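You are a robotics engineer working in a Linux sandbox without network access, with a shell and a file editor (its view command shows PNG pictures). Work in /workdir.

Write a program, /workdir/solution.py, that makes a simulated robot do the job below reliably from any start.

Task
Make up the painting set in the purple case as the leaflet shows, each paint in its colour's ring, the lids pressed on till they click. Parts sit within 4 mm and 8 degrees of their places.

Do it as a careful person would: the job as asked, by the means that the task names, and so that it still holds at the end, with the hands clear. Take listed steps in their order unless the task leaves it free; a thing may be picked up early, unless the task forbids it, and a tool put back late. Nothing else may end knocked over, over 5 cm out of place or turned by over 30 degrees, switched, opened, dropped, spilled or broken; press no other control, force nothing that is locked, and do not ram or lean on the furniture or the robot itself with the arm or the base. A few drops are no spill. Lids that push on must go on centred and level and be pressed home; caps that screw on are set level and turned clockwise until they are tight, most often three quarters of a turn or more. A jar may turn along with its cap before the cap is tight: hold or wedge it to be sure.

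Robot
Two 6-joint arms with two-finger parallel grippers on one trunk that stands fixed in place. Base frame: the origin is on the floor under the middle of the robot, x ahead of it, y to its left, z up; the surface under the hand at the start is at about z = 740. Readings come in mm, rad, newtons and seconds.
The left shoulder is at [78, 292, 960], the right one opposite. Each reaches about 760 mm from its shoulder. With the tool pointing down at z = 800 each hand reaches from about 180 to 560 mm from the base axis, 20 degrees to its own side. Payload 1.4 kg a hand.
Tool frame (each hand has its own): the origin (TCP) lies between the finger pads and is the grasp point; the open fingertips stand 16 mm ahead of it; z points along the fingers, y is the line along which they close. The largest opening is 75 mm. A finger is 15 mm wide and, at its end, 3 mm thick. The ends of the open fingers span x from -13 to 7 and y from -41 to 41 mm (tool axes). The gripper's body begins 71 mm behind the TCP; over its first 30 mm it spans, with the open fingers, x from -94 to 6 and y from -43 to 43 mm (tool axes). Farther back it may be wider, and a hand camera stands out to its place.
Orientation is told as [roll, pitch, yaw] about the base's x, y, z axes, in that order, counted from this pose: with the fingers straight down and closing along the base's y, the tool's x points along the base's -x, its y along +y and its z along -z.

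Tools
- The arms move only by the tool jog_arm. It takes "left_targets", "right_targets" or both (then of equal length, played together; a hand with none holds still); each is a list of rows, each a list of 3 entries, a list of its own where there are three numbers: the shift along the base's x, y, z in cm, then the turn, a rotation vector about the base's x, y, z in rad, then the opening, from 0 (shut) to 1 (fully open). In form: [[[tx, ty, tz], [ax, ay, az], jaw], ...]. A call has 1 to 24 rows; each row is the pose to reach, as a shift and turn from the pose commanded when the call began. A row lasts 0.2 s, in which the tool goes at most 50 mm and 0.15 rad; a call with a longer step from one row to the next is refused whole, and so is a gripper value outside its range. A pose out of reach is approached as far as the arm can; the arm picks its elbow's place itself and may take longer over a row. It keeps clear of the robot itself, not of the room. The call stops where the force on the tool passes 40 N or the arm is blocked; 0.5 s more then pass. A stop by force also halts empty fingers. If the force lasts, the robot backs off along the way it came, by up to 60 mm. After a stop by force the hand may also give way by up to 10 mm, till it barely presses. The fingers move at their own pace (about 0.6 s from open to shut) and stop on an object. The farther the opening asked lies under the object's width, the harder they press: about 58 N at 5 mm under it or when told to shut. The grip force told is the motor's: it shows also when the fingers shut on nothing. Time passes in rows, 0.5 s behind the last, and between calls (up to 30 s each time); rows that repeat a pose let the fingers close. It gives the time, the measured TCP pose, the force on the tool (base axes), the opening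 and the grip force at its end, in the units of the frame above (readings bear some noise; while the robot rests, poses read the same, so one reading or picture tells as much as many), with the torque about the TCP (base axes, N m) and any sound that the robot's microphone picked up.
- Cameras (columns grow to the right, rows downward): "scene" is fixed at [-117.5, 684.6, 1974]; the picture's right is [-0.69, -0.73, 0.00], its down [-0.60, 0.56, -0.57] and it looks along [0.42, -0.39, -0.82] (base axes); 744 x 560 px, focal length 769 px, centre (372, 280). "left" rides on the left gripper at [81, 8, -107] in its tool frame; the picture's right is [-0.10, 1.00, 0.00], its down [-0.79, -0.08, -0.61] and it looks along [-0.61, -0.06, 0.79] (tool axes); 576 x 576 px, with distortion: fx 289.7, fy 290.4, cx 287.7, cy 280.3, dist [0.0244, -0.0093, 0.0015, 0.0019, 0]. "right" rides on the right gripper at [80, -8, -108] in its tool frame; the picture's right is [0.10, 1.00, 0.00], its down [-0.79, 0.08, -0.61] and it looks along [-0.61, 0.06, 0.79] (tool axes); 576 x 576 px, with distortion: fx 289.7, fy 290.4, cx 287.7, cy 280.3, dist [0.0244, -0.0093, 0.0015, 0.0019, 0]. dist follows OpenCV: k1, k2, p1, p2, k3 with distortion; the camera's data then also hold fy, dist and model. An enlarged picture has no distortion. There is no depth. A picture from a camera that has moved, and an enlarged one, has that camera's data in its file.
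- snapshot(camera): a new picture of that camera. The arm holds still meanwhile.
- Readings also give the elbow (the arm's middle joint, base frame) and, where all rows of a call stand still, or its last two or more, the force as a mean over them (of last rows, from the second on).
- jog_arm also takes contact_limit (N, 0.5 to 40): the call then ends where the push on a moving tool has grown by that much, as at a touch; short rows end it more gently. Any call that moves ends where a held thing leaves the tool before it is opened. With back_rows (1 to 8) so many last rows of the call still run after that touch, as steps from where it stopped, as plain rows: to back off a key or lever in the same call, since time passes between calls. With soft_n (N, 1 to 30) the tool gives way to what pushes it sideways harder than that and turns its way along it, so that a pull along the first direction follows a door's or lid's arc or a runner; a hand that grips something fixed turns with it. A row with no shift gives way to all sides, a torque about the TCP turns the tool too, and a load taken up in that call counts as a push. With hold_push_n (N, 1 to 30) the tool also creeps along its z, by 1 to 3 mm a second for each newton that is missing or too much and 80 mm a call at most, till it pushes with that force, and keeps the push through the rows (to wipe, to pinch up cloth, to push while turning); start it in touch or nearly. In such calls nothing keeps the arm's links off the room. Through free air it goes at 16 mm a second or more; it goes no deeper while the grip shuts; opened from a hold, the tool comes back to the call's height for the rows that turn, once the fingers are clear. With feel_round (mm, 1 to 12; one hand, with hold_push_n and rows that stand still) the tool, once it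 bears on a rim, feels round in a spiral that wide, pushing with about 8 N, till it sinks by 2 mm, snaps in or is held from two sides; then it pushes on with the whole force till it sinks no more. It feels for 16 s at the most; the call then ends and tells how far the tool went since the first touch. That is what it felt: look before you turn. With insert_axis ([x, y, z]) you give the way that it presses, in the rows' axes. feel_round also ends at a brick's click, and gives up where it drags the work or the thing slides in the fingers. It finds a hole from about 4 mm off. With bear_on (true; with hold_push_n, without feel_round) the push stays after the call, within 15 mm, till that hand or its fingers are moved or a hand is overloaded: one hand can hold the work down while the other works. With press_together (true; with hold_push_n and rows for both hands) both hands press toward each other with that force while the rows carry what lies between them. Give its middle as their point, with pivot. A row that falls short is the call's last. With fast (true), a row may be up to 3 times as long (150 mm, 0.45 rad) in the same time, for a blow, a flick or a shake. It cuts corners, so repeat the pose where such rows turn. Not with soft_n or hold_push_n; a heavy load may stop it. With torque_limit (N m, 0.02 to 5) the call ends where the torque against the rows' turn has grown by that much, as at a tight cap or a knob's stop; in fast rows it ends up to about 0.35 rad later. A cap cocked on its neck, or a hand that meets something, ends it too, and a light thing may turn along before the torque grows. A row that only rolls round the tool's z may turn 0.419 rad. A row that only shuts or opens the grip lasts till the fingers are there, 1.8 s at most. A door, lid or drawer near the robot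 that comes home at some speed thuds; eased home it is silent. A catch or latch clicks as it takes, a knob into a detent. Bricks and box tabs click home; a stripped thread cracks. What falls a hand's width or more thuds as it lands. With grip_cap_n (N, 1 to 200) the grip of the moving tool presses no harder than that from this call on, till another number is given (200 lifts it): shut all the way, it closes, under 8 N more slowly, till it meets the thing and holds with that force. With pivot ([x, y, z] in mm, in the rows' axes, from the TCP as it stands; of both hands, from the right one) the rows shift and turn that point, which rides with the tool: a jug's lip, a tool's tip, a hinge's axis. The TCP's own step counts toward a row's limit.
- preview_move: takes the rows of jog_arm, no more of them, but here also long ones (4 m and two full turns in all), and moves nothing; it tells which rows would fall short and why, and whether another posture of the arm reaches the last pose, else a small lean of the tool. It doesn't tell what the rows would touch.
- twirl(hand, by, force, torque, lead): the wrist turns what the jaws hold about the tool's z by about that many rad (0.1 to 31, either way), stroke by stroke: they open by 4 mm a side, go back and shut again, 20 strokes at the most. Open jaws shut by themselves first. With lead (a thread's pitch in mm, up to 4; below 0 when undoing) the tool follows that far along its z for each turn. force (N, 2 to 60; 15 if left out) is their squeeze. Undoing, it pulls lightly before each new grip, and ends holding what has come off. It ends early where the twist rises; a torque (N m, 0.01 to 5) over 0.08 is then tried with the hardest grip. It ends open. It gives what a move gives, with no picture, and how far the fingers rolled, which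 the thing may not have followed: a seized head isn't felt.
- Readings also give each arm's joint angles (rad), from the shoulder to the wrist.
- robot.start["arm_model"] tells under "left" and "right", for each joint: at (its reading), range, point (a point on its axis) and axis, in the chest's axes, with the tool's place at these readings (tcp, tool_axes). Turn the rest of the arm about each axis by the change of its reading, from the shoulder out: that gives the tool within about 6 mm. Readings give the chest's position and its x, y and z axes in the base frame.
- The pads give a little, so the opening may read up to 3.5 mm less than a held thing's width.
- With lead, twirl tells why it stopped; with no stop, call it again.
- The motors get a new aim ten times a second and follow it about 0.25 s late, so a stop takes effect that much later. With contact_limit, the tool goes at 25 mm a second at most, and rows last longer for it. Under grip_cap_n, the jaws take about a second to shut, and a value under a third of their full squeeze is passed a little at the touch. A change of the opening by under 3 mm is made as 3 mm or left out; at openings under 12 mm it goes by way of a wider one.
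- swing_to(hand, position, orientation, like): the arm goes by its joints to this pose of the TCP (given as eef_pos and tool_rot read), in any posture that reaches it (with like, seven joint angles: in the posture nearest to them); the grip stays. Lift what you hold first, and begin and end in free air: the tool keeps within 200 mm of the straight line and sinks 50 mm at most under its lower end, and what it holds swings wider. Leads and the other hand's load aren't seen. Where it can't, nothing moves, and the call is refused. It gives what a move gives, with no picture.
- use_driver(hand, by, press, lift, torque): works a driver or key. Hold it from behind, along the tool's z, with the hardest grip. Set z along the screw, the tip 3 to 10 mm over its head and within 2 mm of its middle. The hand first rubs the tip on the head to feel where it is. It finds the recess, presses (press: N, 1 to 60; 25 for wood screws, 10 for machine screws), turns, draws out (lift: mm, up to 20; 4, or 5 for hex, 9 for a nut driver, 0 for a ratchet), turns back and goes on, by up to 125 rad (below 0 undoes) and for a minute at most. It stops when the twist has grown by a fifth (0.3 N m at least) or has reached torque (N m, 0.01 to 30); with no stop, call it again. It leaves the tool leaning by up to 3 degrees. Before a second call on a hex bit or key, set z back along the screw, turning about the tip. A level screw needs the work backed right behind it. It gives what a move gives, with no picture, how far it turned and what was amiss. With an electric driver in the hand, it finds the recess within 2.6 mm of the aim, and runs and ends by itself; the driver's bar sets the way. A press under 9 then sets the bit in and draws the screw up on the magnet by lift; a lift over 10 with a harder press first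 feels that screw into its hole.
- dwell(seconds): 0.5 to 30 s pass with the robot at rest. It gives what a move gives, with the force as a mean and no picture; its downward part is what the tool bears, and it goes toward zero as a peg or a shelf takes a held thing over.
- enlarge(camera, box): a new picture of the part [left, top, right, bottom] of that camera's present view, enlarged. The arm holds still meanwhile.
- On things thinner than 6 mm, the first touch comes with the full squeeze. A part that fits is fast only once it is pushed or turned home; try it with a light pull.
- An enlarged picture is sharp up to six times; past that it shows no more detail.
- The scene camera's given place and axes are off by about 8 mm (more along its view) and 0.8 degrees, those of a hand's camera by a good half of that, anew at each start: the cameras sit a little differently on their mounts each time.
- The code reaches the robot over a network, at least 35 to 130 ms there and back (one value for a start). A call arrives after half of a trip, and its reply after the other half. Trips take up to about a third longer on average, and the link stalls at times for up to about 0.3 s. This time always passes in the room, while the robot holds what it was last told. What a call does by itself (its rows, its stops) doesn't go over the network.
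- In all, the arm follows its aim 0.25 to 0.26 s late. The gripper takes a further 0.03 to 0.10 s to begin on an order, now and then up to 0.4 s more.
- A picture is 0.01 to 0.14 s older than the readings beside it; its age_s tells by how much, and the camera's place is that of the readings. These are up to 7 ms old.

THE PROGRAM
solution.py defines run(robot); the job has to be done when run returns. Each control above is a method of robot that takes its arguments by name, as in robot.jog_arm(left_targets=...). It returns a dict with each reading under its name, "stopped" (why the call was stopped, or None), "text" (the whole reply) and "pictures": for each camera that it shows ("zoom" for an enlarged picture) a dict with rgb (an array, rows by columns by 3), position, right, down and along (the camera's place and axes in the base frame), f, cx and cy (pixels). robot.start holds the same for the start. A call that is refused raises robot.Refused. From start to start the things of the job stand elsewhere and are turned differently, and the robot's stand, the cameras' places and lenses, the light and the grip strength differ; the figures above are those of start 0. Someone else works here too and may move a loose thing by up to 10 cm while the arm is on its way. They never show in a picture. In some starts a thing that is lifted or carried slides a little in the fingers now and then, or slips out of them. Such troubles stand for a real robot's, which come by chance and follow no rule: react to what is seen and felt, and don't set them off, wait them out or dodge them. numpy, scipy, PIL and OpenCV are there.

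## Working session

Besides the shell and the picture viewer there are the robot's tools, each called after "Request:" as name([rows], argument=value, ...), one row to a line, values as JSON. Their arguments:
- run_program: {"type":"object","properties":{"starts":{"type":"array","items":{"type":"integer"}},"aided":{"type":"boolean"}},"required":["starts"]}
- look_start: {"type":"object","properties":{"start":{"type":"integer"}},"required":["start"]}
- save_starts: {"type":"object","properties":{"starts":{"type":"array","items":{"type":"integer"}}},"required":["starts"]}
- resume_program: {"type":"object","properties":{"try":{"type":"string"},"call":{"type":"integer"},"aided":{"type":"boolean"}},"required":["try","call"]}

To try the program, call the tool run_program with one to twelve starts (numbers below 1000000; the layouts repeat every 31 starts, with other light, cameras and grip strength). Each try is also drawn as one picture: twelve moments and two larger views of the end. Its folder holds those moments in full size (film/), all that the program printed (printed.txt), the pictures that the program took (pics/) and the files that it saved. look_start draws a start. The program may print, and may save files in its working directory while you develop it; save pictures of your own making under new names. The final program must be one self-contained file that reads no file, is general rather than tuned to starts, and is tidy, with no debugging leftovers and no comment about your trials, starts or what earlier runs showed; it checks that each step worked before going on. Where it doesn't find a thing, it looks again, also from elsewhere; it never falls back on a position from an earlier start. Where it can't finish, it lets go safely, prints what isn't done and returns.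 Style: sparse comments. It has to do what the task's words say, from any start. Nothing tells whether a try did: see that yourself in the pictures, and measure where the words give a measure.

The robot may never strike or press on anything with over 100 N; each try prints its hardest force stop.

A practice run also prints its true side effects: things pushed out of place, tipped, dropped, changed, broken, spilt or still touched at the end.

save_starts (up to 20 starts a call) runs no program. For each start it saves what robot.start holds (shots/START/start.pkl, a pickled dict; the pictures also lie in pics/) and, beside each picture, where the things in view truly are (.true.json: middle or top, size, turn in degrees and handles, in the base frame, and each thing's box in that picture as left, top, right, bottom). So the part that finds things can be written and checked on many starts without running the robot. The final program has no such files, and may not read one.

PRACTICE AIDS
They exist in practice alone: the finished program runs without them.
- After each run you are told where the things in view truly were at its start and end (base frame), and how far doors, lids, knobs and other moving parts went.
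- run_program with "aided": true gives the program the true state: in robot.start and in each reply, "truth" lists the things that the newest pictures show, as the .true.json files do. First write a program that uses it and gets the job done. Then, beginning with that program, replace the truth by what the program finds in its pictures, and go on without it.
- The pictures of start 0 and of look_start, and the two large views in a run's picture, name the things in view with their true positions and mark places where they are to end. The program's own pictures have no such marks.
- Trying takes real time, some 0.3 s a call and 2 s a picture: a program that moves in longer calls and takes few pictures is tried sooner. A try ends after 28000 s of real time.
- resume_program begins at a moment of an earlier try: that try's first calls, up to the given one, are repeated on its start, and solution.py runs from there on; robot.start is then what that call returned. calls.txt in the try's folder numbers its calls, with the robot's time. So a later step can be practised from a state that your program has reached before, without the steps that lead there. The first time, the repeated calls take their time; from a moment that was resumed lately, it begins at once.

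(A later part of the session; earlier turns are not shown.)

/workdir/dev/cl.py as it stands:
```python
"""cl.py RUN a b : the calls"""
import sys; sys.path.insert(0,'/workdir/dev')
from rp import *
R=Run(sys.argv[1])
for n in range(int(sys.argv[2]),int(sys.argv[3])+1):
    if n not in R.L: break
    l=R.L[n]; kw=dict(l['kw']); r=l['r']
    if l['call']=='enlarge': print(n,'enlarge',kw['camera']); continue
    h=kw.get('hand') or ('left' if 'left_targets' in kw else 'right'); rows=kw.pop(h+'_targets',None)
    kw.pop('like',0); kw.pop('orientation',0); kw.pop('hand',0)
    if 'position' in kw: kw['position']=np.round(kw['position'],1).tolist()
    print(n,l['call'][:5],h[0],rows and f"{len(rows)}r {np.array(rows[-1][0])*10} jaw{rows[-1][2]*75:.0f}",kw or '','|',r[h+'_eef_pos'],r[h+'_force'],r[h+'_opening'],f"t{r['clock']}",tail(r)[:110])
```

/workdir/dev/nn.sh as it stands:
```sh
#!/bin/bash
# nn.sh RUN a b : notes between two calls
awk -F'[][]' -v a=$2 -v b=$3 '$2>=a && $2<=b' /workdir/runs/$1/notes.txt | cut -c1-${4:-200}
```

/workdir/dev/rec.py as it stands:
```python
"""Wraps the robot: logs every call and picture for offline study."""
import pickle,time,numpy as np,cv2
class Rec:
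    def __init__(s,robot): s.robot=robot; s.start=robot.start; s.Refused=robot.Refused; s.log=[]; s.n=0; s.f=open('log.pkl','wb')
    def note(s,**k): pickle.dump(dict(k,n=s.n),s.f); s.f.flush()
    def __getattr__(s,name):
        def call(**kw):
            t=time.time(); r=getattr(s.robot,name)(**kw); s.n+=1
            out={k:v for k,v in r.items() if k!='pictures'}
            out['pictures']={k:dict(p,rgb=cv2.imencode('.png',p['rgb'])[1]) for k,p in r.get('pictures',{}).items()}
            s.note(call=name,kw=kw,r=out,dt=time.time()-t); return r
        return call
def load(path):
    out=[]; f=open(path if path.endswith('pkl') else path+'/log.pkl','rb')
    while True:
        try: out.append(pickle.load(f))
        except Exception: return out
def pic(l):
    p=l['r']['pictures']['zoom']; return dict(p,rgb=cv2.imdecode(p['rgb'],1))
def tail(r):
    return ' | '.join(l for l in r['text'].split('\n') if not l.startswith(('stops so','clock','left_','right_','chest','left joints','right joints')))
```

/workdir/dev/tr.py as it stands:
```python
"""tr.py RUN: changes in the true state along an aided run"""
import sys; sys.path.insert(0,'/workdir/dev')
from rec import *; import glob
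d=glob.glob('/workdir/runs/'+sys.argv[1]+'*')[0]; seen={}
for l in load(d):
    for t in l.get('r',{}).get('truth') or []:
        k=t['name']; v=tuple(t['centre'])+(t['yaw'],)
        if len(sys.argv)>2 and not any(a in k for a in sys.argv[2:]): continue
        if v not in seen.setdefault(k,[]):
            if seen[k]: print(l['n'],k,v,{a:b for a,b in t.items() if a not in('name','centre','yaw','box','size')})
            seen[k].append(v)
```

```bash
cd /workdir && dev/nn.sh 022_start10 385 462 170; python3 dev/cl.py 022_start10 402 410; python3 dev/tr.py 022_start10 green lid | tail -30
```

```text
[385] in hand [ 0.  0. -0.] [0. 0. 0.] 0.89 0.97 2
[386] case right 100 0.97 0.56
[386] confirm green [ 0.2  0.5 -0.3] [-0.5 -0.1 -0. ] 0.91 0.89 0.70
[387] EDGE lid off [0.7 2.1 3.6] [ 0.4 -0.2  0.2] miss [0.5 0.7 2.4] u [-1.  -0.3] end [ 1.1 -0.3 -7.4] [-0.4 -0.2 -0.2]
[387] PRESS 22
[390] case right 137 0.99 0.68
[390] seated lid [0.6 0.6 1.1] [ 0.1 -0.6 -0. ] 0.99 1.00
[390] PLAN lid [500.5 -66.5] right 45.00 yellow 7.61
[392] lying lid [-1.9  2.2  3.7] 739.93 0.99 0.99 1.00
[393] lying lid [0.1 0.  0. ] 739.93 1.00 1.00 1.00
[393] PLAN lid [498.7 -64.4] right 45.00 yellow 7.61
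[395] confirm lid [ 0.6 -0.7 -0.1] [-0.2 -0.6  0. ] 0.89 0.90 1.00
[395] around [ 1.9 -0.5  1.3] -0.45 [0.2 0.  0.2] miss [1.3 0.2 1.3] [-0.2  0.2  0.4]
[396] gripped 34.00 34.96 23.00
[397] in hand [0.2 0.3 1. ] [ 0.1 -0.5 -0. ] 1.00 0.93 1
[397] sides [inf 2.1]
[399] in hand [-0.1 -0.   0. ] [0. 0. 0.] 0.54 0.92 0
[400] case right 78 0.88 0.74
[400] confirm yellow [ 0.1  0.7 -0. ] [-0.3  0.2 -0. ] 0.66 0.77 0.92
[401] EDGE lid off [-0.3  3.1  2.4] [0.  0.  0.2] miss [0.4 0.3 1.4] u [-0.9 -0.4] end [ 4.   3.4 -1.1] [ 0.3 -1.2 -0. ]
[401] sides [inf 2.1]
[403] in hand [ 0.1  0.1 -0. ] [ 0. -0.  0.] 0.51 0.92 1
[404] case right 85 0.91 0.47
[404] confirm yellow [0.4 0.1 0.2] [-0.5  0.2  0. ] 0.66 0.78 0.90
[405] EDGE lid off [0.4 1.1 1.1] [0.1 0.  0.1] miss [0.4 0.1 0.6] u [-0.9 -0.4] end [ 0.6 -0.6 -7.3] [-0.4 -0.1 -0. ]
[405] PRESS 22
[406] SETBACK lid stopped in row 12 (right hand)
[408] case right 102 0.94 0.59
[408] seated lid [0.2 0.5 1.2] [ 0.3 -0.4 -0. ] 0.78 1.00
[408] PLAN lid [342.4 -60.5] left 52.00 red 20.06
[414] SETBACK lid it is not where it was
[418] scan left lost []
[418] PLAN lid [342.6 -57.5] left 52.00 red 19.06
[420] SETBACK lid it is not where it was
[424] scan left lost []
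[424] PLAN lid [342.8 -57.2] left 52.00 red 19.06
[426] SETBACK lid it is not where it was
[430] scan left lost []
[430] PLAN lid [343.  -57.7] left 52.00 red 19.06
[432] SETBACK lid it is not where it was
[436] scan left lost []
[436] PLAN lid [342.7 -56.9] left 52.00 red 19.06
[438] SETBACK lid it is not where it was
[442] scan left lost []
[442] PLAN lid [342.7 -57.1] left 52.00 red 19.06
[444] SETBACK lid it is not where it was
[448] case left 191 0.95 1.01
[448] seated star [2.1 0.  0.6] [ 0.1 -0.4  0.6] 0.94 1.00
[448] seated butterfly [ 1.6  1.3 -0. ] [-0.4  0.2 -0.3] 0.93 1.00
[448] seated daisy [ 1.3  0.2 -0.1] [0.3 0.1 0.3] 0.97 1.00
[448] seated frog [ 0.5  1.1 -0.2] [ 1.2 -0.4 -0.6] 0.98 1.00
[448] seated heart [ 1.2  1.8 -0.1] [ 0.3  0.3 -0.1] 0.99 1.00
[448] seated paw [-0.   0.1 -0.2] [-0.2 -0.9 -0.2] 0.95 1.00
[448] seated red [0.5 1.6 0.2] [-0.6 -1.9 -0. ] 0.73 1.00
[448] seated lid [ 1.5  1.4 -0.1] [-0.5  0.   0. ] 0.98 1.00
[448] seated lid [-1.5  0.9 -0.5] [-1.2 -0.9 -0. ] 0.24 1.00
[448] seated lid [1.5 1.2 0. ] [-0.2 -0.2  0. ] 0.95 1.00
[448] seated lid [0.8 2.  0. ] [-0.2 -0.2  0. ] 0.99 1.00
[448] seated brush [3.2 0.7 0.2] [-2.  -0.2  1.5] 0.47 1.00
[448] seated brush [-0.5  3.2 -0.3] [0.6 0.1 1.2] 0.88 0.28
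[450] case left 190 0.90 1.10
[450] seated lid [-1.7 -3.3 -0.6] [-1.1  1.2 -0. ] 0.25 1.00
[453] case left 230 0.94 1.61
[453] seated lid [-2.7  0.4 -0.3] [-2.1 -0.2 -0. ] 0.20 1.00
[453] SETBACK review not seen in place: lid
[455] case left 160 0.93 0.67
[455] seated star [ 1.1 -2.5  0.6] [ 0.5 -0.6  0.3] 0.97 1.00
[455] seated butterfly [ 0.7 -1.  -0.2] [ 0.1  0.3 -0.3] 0.91 1.00
[455] seated daisy [ 0.2 -1.6 -0.1] [ 0.4  0.1 -0. ] 0.98 1.00
[455] seated frog [-0.1 -1.5 -0.4] [ 1.4 -0.3 -1.1] 0.98 1.00
[455] seated heart [ 0.3 -0.4 -0. ] [ 0.7  0.  -0.6] 0.99 1.00
[455] seated paw [-0.6 -1.7 -0.5] [ 0.4 -0.8 -0.4] 0.96 1.00
[455] seated red [-2.3 -0.1 -0.5] [1.6 0.8 0. ] 0.75 1.00
[455] seated lid [ 0.1 -0.4 -0.1] [-0.5  0.1  0. ] 0.99 1.00
[455] seated lid [-1.8 -2.   0.1] [-0.9 -2.  -0. ] 0.22 1.00
[455] seated lid [ 0.2 -0.5 -0.2] [-0.1 -0.3  0. ] 0.96 1.00
[455] seated lid [-0.5 -0.5 -0.1] [-0.1 -0.5  0. ] 0.99 1.00
[455] seated brush [ 2.1 -0.  -0.1] [-1.6 -0.2  1.6] 0.45 1.00
[455] seated brush [-1.3  1.8 -0.3] [0.6 0.1 0.9] 0.85 0.26
[457] case left 189 0.90 1.06
[457] seated lid [-1.6 -3.1 -0.5] [-1.3  0.4  0. ] 0.23 1.00
[460] case left 246 0.98 1.31
[460] seated lid [-2.3  1.7 -0.9] [-3.4 -2.5  0. ] 0.19 1.00
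[460] SETBACK review not seen in place: lid
[462] clock 905.60
402 jog_a r 13r [-4.4 -5.1 18.8] jaw0  | [605.0, 45.5, 812.2] [-1.0, -1.1, 0.4] 34.0 t781.2 
403 enlarge right
404 enlarge right
405 jog_a r 18r [  5.1   3.5 -19.6] jaw0  | [610.6, 47.9, 794.0] [-5.9, -2.8, 1.5] 34.0 t786.2 
406 jog_a r 17r [ 0. -0.  0.] jaw0 {'grip_cap_n': 200} | [610.0, 48.6, 792.4] [-11.3, -7.4, 1.7] 33.6 t789.1 heard: snap | stopped in row 12 (right hand): the arm was blocked; the commanded pose is now the measured one
407 jog_a r 6r [ 0.1 -0.5 40. ] jaw42  | [601.6, 43.8, 813.0] [-0.7, 0.3, -0.5] 41.6 t790.9 
408 enlarge right
409 jog_a r 13r [-294.1 -343.7   97.4] jaw75  | [309.6, -297.2, 917.1] [3.5, 0.9, 1.6] 74.8 t794.9 
410 swing r None {'position': [37.9, -421.9, 1024.8]} | [37.5, -422.6, 1023.1] [-1.4, 0.0, -2.6] 74.8 t796.9 
1 paint pot lid (474.0, -296.0, 746.0, 64.0) {'tilt': 0, 'foot_top_z': [740.0, 752.0]}
325 green paint pot (476.0, -189.0, 755.0, -155.0) {'tilt': 0, 'foot_top_z': [740.0, 770.0]}
327 green paint pot (563.0, 38.0, 781.0, -139.0) {'tilt': 7, 'foot_top_z': [763.0, 798.0]}
330 green paint pot (562.0, 40.0, 763.0, -139.0) {'tilt': 1, 'foot_top_z': [748.0, 778.0]}
338 paint pot lid (473.0, -294.0, 746.0, 64.0) {'tilt': 0, 'foot_top_z': [740.0, 752.0]}
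340 paint pot lid (453.0, -8.0, 804.0, -167.0) {'tilt': 5, 'foot_top_z': [796.0, 812.0]}
341 paint pot lid (449.0, 27.0, 795.0, -151.0) {'tilt': 6, 'foot_top_z': [787.0, 803.0]}
344 paint pot lid (452.0, 32.0, 784.0, -150.0) {'tilt': 1, 'foot_top_z': [777.0, 790.0]}
345 paint pot lid (450.0, 30.0, 795.0, -150.0) {'tilt': 6, 'foot_top_z': [787.0, 804.0]}
348 paint pot lid (452.0, 29.0, 777.0, -150.0) {'tilt': 1, 'foot_top_z': [770.0, 783.0]}
349 paint pot lid (452.0, 29.0, 775.0, -150.0) {'tilt': 1, 'foot_top_z': [769.0, 782.0]}
350 paint pot lid (451.0, 29.0, 775.0, -150.0) {'tilt': 0, 'foot_top_z': [769.0, 781.0]}
383 green paint pot (564.0, 41.0, 766.0, -137.0) {'tilt': 12, 'foot_top_z': [747.0, 784.0]}
384 green paint pot (563.0, 40.0, 763.0, -137.0) {'tilt': 0, 'foot_top_z': [748.0, 778.0]}
387 green paint pot (563.0, 40.0, 763.0, -135.0) {'tilt': 0, 'foot_top_z': [748.0, 778.0]}
409 green paint pot (560.0, 34.0, 768.0, -127.0) {'tilt': 40, 'foot_top_z': [745.0, 791.0]}
```

View /workdir/runs/022_start10/film.png

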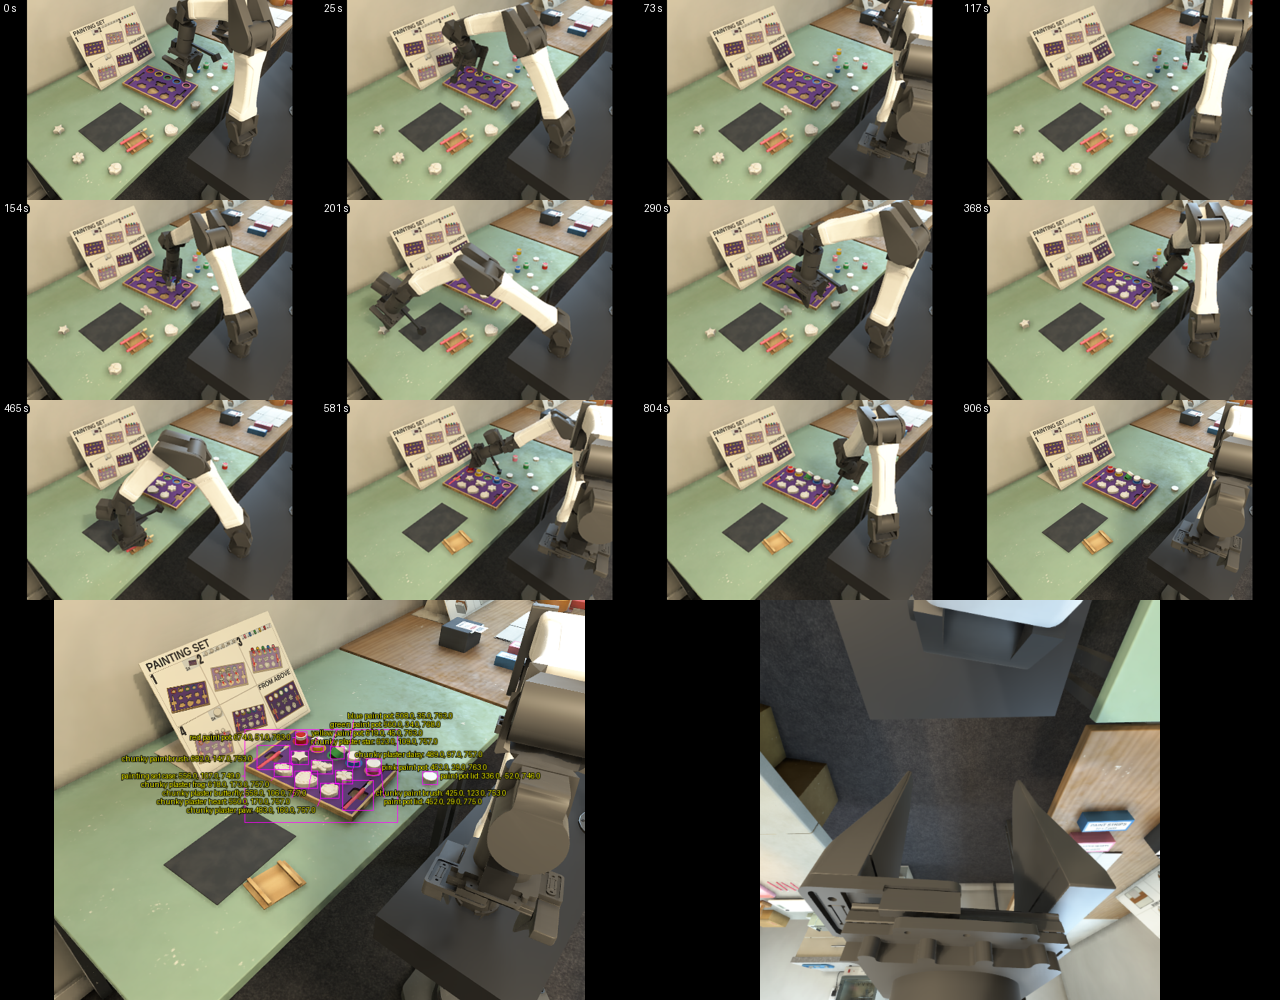

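```bash
cd /workdir && cat src/50_rig.py src/40_arm.py
```

```text
class Setback(Exception):
    """A step did not turn out as planned."""


class Refusal(Setback):
    pass


class Rig:
    """Moves the arms and takes pictures in true, calibrated coordinates.

    The joints are soft: they stop short of their aim by LAG, and a force is made by aiming past the pose.
    Each joint is brought to a fine pose from one known side, from SLACK away."""
    LAG = np.array([2.8, 8.0, 3.0, 2.0, 3.5, 3.0]) / 1000
    SLACK = np.array([14.0, 26.0, 18.0, 18.0, 14.0, 14.0]) / 1000
    CREEP = np.array([1, 0.6, 0.35, 0.17, 0.05, 0])
    GIVE = 1 / np.array([80.0, 75.0, 80.0, 10.0, 10.0, 10.0]) + FLEX

    def __init__(self, robot):
        self.robot, self.pictures, self.clicks = robot, robot.start["pictures"], 0
        self.take(robot.start)
        self.aim, self.jaw = dict(self.read), dict.fromkeys(SIDE, 75.0)
        self.white = {name: View(picture).white for name, picture in self.pictures.items()}
        self.cal = Calibration({hand: inv(self.read[hand]) @ given_pose(self.pictures[hand]) for hand in SIDE})
        self.way, self.miss = np.ones(6), np.zeros(6)

    def take(self, state):
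        self.state = state
        turns = {hand: Rotation.from_euler("xyz", state[hand + "_tool_rot"]).as_matrix() for hand in SIDE}
        self.read = {hand: pose(state[hand + "_eef_pos"], turns[hand] @ DOWN) for hand in SIDE}

    def order(self, hand, control, arguments):
        try:
            self.take(control(**arguments))
        except self.robot.Refused as refusal:
            raise Refusal(f"a move was refused: {refusal}")
        self.clicks += "snap" in self.state["text"]
        if self.state["stopped"]:
            self.aim[hand] = self.read[hand]
            raise Setback(self.state["stopped"])

    def q(self, hand):
        return np.delete(self.state[hand + "_joint angles"], 2)

    def opening(self, hand):
        return self.state[hand + "_opening"]

    def tool(self, hand):
        q = self.q(hand)
        return self.cal.tool(hand, q) @ inv(forward(hand, q)) @ self.read[hand]

    def sent(self, hand):
        return inverse(hand, self.aim[hand])[0]

    def joints(self, hand, T, least=0.3):
        """Joint angles for tool poses, drawn in to keep `least` mm of reach and the wrist's range, and off the trunk."""
        q, spare = self.cal.joints(hand, T)
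        inward = unit((root(hand) - T[..., :3, 3]) * [1, 1, 0])
        shift = inward * (least - spare).clip(0)[..., None] + vec(crowding(forward(hand, q)), 0, 0)
        for _ in range(8):
            q = self.cal.joints(hand, pose(shift) @ T)[0]
            shift = shift + inward * 130 * (q[..., 3:4] - HIGH[3]).clip(0)
        return q.clip(LOW, HIGH)

    def swing(self, hand, q):
        T = forward(hand, q)
        self.order(hand, self.robot.swing_to, dict(
            hand=hand, position=T[:3, 3].tolist(), like=np.insert(q, 2, 0).tolist(),
            orientation=Rotation.from_matrix(T[:3, :3] @ DOWN).as_euler("xyz").tolist()))
        self.aim[hand] = T

    def go(self, hand, q):
        """Goes to a posture through free air, row by row where a swing is refused."""
        try:
            self.swing(hand, q)
        except Refusal:
            note("SWING REFUSED")  # dev
            self.play(hand, np.linspace(self.sent(hand), q, 16))

    def play(self, hand, rows, jaws=None, **options):
        """Goes through rows of joint angles."""
        jaws = np.broadcast_to(self.jaw[hand] if jaws is None else jaws, len(rows)).clip(0, 75)
        aims, last = [], self.aim[hand]
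        for T, jaw in zip(forward(hand, np.clip(rows, LOW, HIGH)), jaws):
            x = between(last, T)
            n = int(max(norm(x[:3]) / 49.5, norm(x[3:]) / 0.145)) + 1
            aims, last = aims + [(nudged(last, x * k / n), jaw) for k in range(1, n + 1)], T
        while aims:
            steps = [between(self.aim[hand], T) for T, _ in aims[:24]]
            steps = list(itertools.takewhile(lambda x: norm(x[3:]) < 2.4, steps))
            targets = [[(x[:3] / 10).tolist(), x[3:].tolist(), float(jaw / 75)] for x, (_, jaw) in zip(steps, aims)]
            self.order(hand, self.robot.jog_arm, {hand + "_targets": targets, **options})
            (self.aim[hand], self.jaw[hand]), aims = aims[len(steps) - 1], aims[len(steps):]
            if "out of reach" in self.state["text"]:
                note("OUT OF REACH", self.state["text"][-200:])  # dev
                self.swing(hand, self.q(hand).clip(LOW, HIGH))

    def route(self, hand, stations, step):
        """Rows from the present command through true tool poses, eased in and out at each."""
        rows, share = [self.sent(hand)], np.linspace(0, 1, 41)
        stations = [self.tool(hand)] + list(stations)
        room = [np.clip(self.cal.joints(hand, T)[1], 0.3, 12) for T in stations]
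        room[1:-1] = np.maximum(room[1:-1], min(room[0], room[-1]) + 2)
        for A, B, ends in zip(stations, stations[1:], zip(room, room[1:])):
            q = self.joints(hand, sweep(hand, A, B, len(share)), np.interp(share, (0, 1), ends))
            lead = np.where((len(rows) == 1) & (abs(q[20] - q[0]) > 0.005), np.sign(q[20] - q[0]) * self.LAG, rows[-1] - q[0])
            q = (q + (1 - share[:, None]) ** 2 * lead).clip(LOW, HIGH)
            dense = forward(hand, q)
            moves = np.array([between(S, T) for S, T in zip(dense, dense[1:])])
            cost = np.max([norm(moves[:, :3]) / step, norm(moves[:, 3:]) / 0.14, abs(np.diff(q, axis=0)).max(1) / 0.18], 0)
            cost = np.r_[0, np.cumsum(cost + 1e-6)]
            k = np.arange(int(cost[-1] + 2.2)) + 0.5
            marks = np.cumsum(np.minimum(np.minimum(k, k[::-1]) / 2.2, 1))
            rows += list(vec(*[np.interp(marks / marks[-1] * cost[-1], cost, c) for c in q.T]))
        return np.array(rows[1:])

    def move(self, hand, *stations, jaw=None, step=45.0, rest=0):
        rows = self.route(hand, stations, step)
        self.play(hand, np.r_[rows, np.tile(rows[-1], (rest, 1))], jaw)

    def arrive(self, hand, *stations, jaw=None, step=45.0):
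        """Creeps onto the last pose from the sides that a descent from there keeps, and notes what it misses."""
        q = self.joints(hand, raised(stations[-1], np.array([0, -10])))
        self.way = np.where(q[1] - q[0] < -0.002, -1, 1)
        rows = self.route(hand, stations, step)
        blend = np.linspace(0, 1, min(len(rows), 4) + 1)[1:, None]
        rows[-len(blend):] += blend * self.way * (self.LAG - self.SLACK)
        self.play(hand, np.r_[rows, q[0] + self.way * (self.LAG - self.SLACK * self.CREEP[:, None])], jaw)
        self.miss = between(self.tool(hand), self.cal.tool(hand, q[0])) * [0.7, 0.7, 0.7, 0, 0, 0]

    def descent(self, hand, T, top):
        """Rows that come straight down onto T from `top` mm above it, after `arrive`."""
        heights = np.r_[top + np.array([0, 0, -0.5, -1.5, -3]), np.linspace(top - 5, 2, max(int(top / 9), 1) + 1), 0.5, 0]
        fade = np.r_[1, self.CREEP, np.zeros(len(heights))][:len(heights), None]
        return self.joints(hand, raised(nudged(T, self.miss), heights)) + self.way * (self.LAG - self.SLACK * fade)

    def led(self, rows):
        """Rows that go on from a descent, each joint led by its lag in the way that it turns."""
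        way, out = self.way, []
        for before, q in zip(rows, rows[1:]):
            way = np.where(abs(q - before) > 0.002, np.sign(q - before), way)
            out.append(q + way * self.LAG)
        return np.array(out)

    def push(self, hand, q, point, force):
        """The change of aim that makes a point of the tool bear on things with this force, in N."""
        lever = (forward(hand, q + 1e-4 * np.eye(6)) - forward(hand, q)) @ np.r_[point, 1] / 0.1
        return self.GIVE * (np.asarray(force) @ lever[:, :3].T)

    def grip(self, hand, force):
        """Shuts the fingers with the aim taken back to where the arm stands, as their motion frees its joints."""
        self.play(hand, [inverse(hand, self.read[hand])[0]] * 2, [self.jaw[hand], 0], grip_cap_n=force)

    def look(self, name, box=None):
        height, width = self.pictures[name]["rgb"].shape[:2]
        reply = self.robot.enlarge(camera=name, box=[float(b) for b in (box or (0, 0, width, height))])
        view = View(reply["pictures"]["zoom"], name, self.white[name])
        self.white[name] = view.white
        if name == "scene":
            for hand in SIDE:
                hide_arm(view, self.cal.camera(view), self.cal.base(hand) @ np.array(links(hand, self.q(hand))))
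        else:
            view.q, view.opening = self.q(name), self.opening(name)
            self.read[name] = view.given @ inv(self.cal.mounts[name])
            hide_gripper(view, self.cal.mount(name), 1.5)
        return view

    def look_at(self, name, points):
        """An enlarged picture that takes in these points."""
        p = self.pictures[name]
        cam = nudged(given_pose(p), self.cal.of("scene")) if name == "scene" else \
            self.tool(name) @ self.cal.mount(name)
        v = apply(inv(cam), points)
        size = np.array(p["rgb"].shape[1::-1])
        u = (p["f"] * v[:, :2] / np.maximum(v[:, 2:], 1) + [p["cx"], p["cy"]]).clip(0, size)
        half = size / 2 * max((np.ptp(u, axis=0) / size).max(), 1 / 6)
        middle = ((u.max(0) + u.min(0)) / 2).clip(half, size - half)
        return self.look(name, [*(middle - half), *(middle + half)])


LOW = np.array([-2.58, -1.53, 0.27, -1.53, 0.06, -2.05])
HIGH = np.array([3.0, 2.05, 3.05, 1.53, 3.08, 2.05])
TOOL = np.array([44.0, 0.0, 166.3])
PARKED = np.array([-1.75, -0.5, 2.0, 1.5, np.pi / 2, 0.0])
STRAIGHT, FOLD = np.arctan2(60, 245), np.array([0, -0.489, 1, -0.511, 0, 0])
FLEX = np.array([0.0, 0.036, 0.023, 0.64, 1.25, 0.0]) * DEG


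def root(hand):
    return np.array([60.0, 300.0 * SIDE[hand], 960.0])


def links(hand, q):
    s = SIDE[hand]
    steps = [pose(root(hand), rz(-s * q[..., 0])), pose((20, 0, 0), ry(q[..., 1])), pose((0, 0, 264), ry(q[..., 2])),
             pose((-60, 0, 245), ry(q[..., 3])), pose((0, 0, 74), rx(-s * (q[..., 4] - np.pi / 2))),
             pose(R=rz(-s * q[..., 5])) @ pose(TOOL)]
    for i in range(1, 6):
        steps[i] = steps[i - 1] @ steps[i]
    return steps


def forward(hand, q):
    return links(hand, q)[-1]


def inverse(hand, T):
    """Joint angles for tool poses, and by how many mm the stretched arm would overreach them."""
    s, R = SIDE[hand], T[..., :3, :3]
    w = T[..., :3, 3] - R @ TOOL - root(hand)
    azimuth = np.arctan2(w[..., 1], w[..., 0])
    M = rz(-azimuth) @ R
    pitch, side = np.arctan2(M[..., 0, 2], M[..., 2, 2]) % (2 * np.pi), -np.arcsin(M[..., 1, 2].clip(-1, 1))
    N = rx(-side) @ ry(-pitch) @ M
    u, v = norm(w[..., :2]) - 20 - 74 * np.sin(pitch), w[..., 2] - 74 * np.cos(pitch)
    upper, fore = 264.0, np.hypot(60, 245)
    bend = np.arccos(((u * u + v * v - upper ** 2 - fore ** 2) / (2 * upper * fore)).clip(-1, 1))
    q2 = np.arctan2(u, v) - np.arctan2(fore * np.sin(bend), upper + fore * np.cos(bend))
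    q3 = bend + STRAIGHT
    q = vec(-s * azimuth, q2, q3, pitch - q2 - q3, np.pi / 2 - s * side, -s * np.arctan2(N[..., 1, 0], N[..., 0, 0]))
    return q, upper + fore - np.hypot(u, v)


def flex(hand, q):
    """How far the links' weight bends each joint beyond its reading."""
    L = links(hand, q)
    joints = [T[..., :3, 3] for T in L]
    middles = [(A + B) / 2 for A, B in zip(joints[1:4], joints[2:5])]
    middles += [(L[4] @ [0, 0, 20, 1])[..., :3], (L[5] @ [-39, 0, -96, 1])[..., :3]]
    bent = np.zeros(q.shape)
    for j in range(1, 5):
        lever = sum(w * (p - joints[j]) for p, w in zip(middles[j - 1:], (11.8, 9.8, 4.4, 3.9, 5.9)[j - 1:]))
        axis = -SIDE[hand] * L[j][..., :3, 0] if j == 4 else L[j][..., :3, 1]
        bent[..., j] = (np.cross(lever, -UP) * axis).sum(-1) / 1000 * FLEX[j]
    return bent


def crowding(T):
    """By how many mm a read tool pose must go forward for the hand to clear the robot's own body."""
    P = apply(T, [[x, y, -67] for x in (-86, 0) for y in (-55, 55)] + [[80, 0, -108]])
    beyond = (P[..., 2] - [900, 900, 900, 900, 880]).clip(0) + (abs(P[..., 1]) - 500).clip(0)
    return ([176, 176, 176, 176, 200] - 3 * beyond - P[..., 0]).max(-1).clip(0)


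def attitude(heading, tilt=0.0, lean=0.0):
    """The tool's axes: facing `heading`, the closing line leaning, the fingers tilted forward about it."""
    return rz(heading) @ rx(lean) @ ry(-tilt) @ DOWN


def polar(hand, T):
    """A tool pose as radius, azimuth, height, heading off the azimuth, tilt and lean of the closing line."""
    d, R = T[:3, 3] - root(hand), T[:3, :3] @ DOWN
    azimuth, heading = np.arctan2(d[1], d[0]), np.arctan2(-R[0, 1], R[1, 1])
    return np.array([norm(d[:2]), azimuth, T[2, 3], wrap(heading - azimuth), np.arctan2(R[2, 0], R[2, 2]),
                     np.arcsin(R[2, 1])])


def from_polar(hand, c):
    r, azimuth, z, heading, tilt, lean = np.moveaxis(c, -1, 0)
    p = vec(r * np.cos(azimuth) + root(hand)[0], r * np.sin(azimuth) + root(hand)[1], z)
    return pose(p, attitude(azimuth + heading, tilt, lean))


def sweep(hand, A, B, n):
    """Poses from A to B, straight but for keeping off the arm's base; what is level at both ends stays level."""
    c = np.linspace(polar(hand, A), polar(hand, B), n)
    d = np.linspace(A[:2, 3], B[:2, 3], n) - root(hand)[:2]
    c[:, 0], c[:, 1] = np.maximum(norm(d), min(c[0, 0], c[-1, 0], 400)), np.arctan2(d[:, 1], d[:, 0])
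    return from_polar(hand, c)


class Calibration:
    """A Kalman filter for the arms' true joint zeros, bases and camera mounts, the scene camera and the case."""
    PART = {"left": slice(0, 17), "right": slice(17, 34), "scene": slice(34, 40), "case": slice(40, 43)}

    def __init__(self, mounts):
        self.mounts = mounts
        arm = np.r_[np.array([1.8, 0.6, 0.8, 3, 2.5, 2.5]) * DEG, 24, 22, 3, 0.25 * DEG, 0.35 * DEG,
                    [4.5] * 3, [0.4 * DEG] * 3]
        self.cov = np.diag(np.r_[arm, arm, [12.0] * 3, [1.0 * DEG] * 3, 0, 0, 0] ** 2)
        self.x = np.zeros(43)
        self.x[[1, 18]], self.x[[10, 27]] = 0.65 * DEG, -1.0 * DEG

    def of(self, name, x=None):
        return (self.x if x is None else x)[self.PART[name]]

    def base(self, hand, x=None):
        return nudged(pose(root(hand)), np.r_[self.of(hand, x)[6:11], 0]) @ pose(-root(hand))

    def offsets(self, hand, q, x=None):
        return self.of(hand, x)[:6] + flex(hand, q)

    def shortfall(self, hand, q, x=None):
        """The reach, in mm, that the nearly straight arm lacks; it goes with the wrist's offset."""
        return abs(209 * self.of(hand, x)[3] * np.cos(q[..., 0]) + 2.5)

    def tool(self, hand, q, x=None):
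        q = q + self.offsets(hand, q, x)
        bend = q[..., 2] - STRAIGHT
        truly = np.sqrt(bend ** 2 + (self.shortfall(hand, q, x) / 129) ** 2 / (bend ** 2 + 0.0155))
        return self.base(hand, x) @ forward(hand, q + (truly - bend)[..., None] * FOLD)

    def joints(self, hand, T):
        """Joint readings for true tool poses, and how many mm of reach are left there."""
        q, spare = inverse(hand, inv(self.base(hand)) @ T)
        short, truly = self.shortfall(hand, q), q[..., 2] - STRAIGHT
        u = np.maximum(truly ** 2 + 0.0155, short / 64.5)
        bend = np.sqrt(np.maximum((u + np.sqrt((u ** 2 - (short / 64.5) ** 2).clip(0))) / 2 - 0.0155, 0.0144))
        q = q + (bend - truly)[..., None] * FOLD
        return q - self.offsets(hand, q), spare - np.maximum(short - 1, 1)

    def mount(self, hand, x=None):
        return nudged(self.mounts[hand], self.of(hand, x)[11:])

    def camera(self, view, x=None):
        if view.name == "scene":
            return nudged(view.given, self.of("scene", x))
        read = view.given @ inv(self.mounts[view.name])
        return self.tool(view.name, view.q, x) @ inv(forward(view.name, view.q)) @ read @ self.mount(view.name, x)

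    def case(self, x=None):
        return flat(*self.of("case", x))

    def loosen_case(self, mm):
        self.cov[40:, 40:] += np.diag([mm, mm, mm / 120]) ** 2

    def learn(self, name, predict, seen, information, noise):
        """Takes in a seen pose; gives how many spreads it lay off the prediction."""
        cov = np.linalg.inv(information + stiffness(100, 30)) + np.linalg.inv(noise)
        x = self.x
        for _ in range(3):
            T = predict(x)
            J = np.zeros((6, len(x)))
            for i in np.r_[self.PART[name], self.PART["case"]]:
                J[:, i] = between(T, predict(x + 1e-5 * (np.arange(len(x)) == i))) / 1e-5
            off = between(T, seen) + J @ (x - self.x)
            S = J @ self.cov @ J.T + cov
            surprise = np.sqrt(off @ np.linalg.solve(S, off) / 6)
            gain = self.cov @ J.T @ np.linalg.inv(S + cov * max(surprise ** 2 / 4 - 1, 0))
            x = self.x + gain @ off
        self.x, self.cov = x, self.cov - gain @ J @ self.cov
        self.cov = (self.cov + self.cov.T) / 2
        return surprise
```

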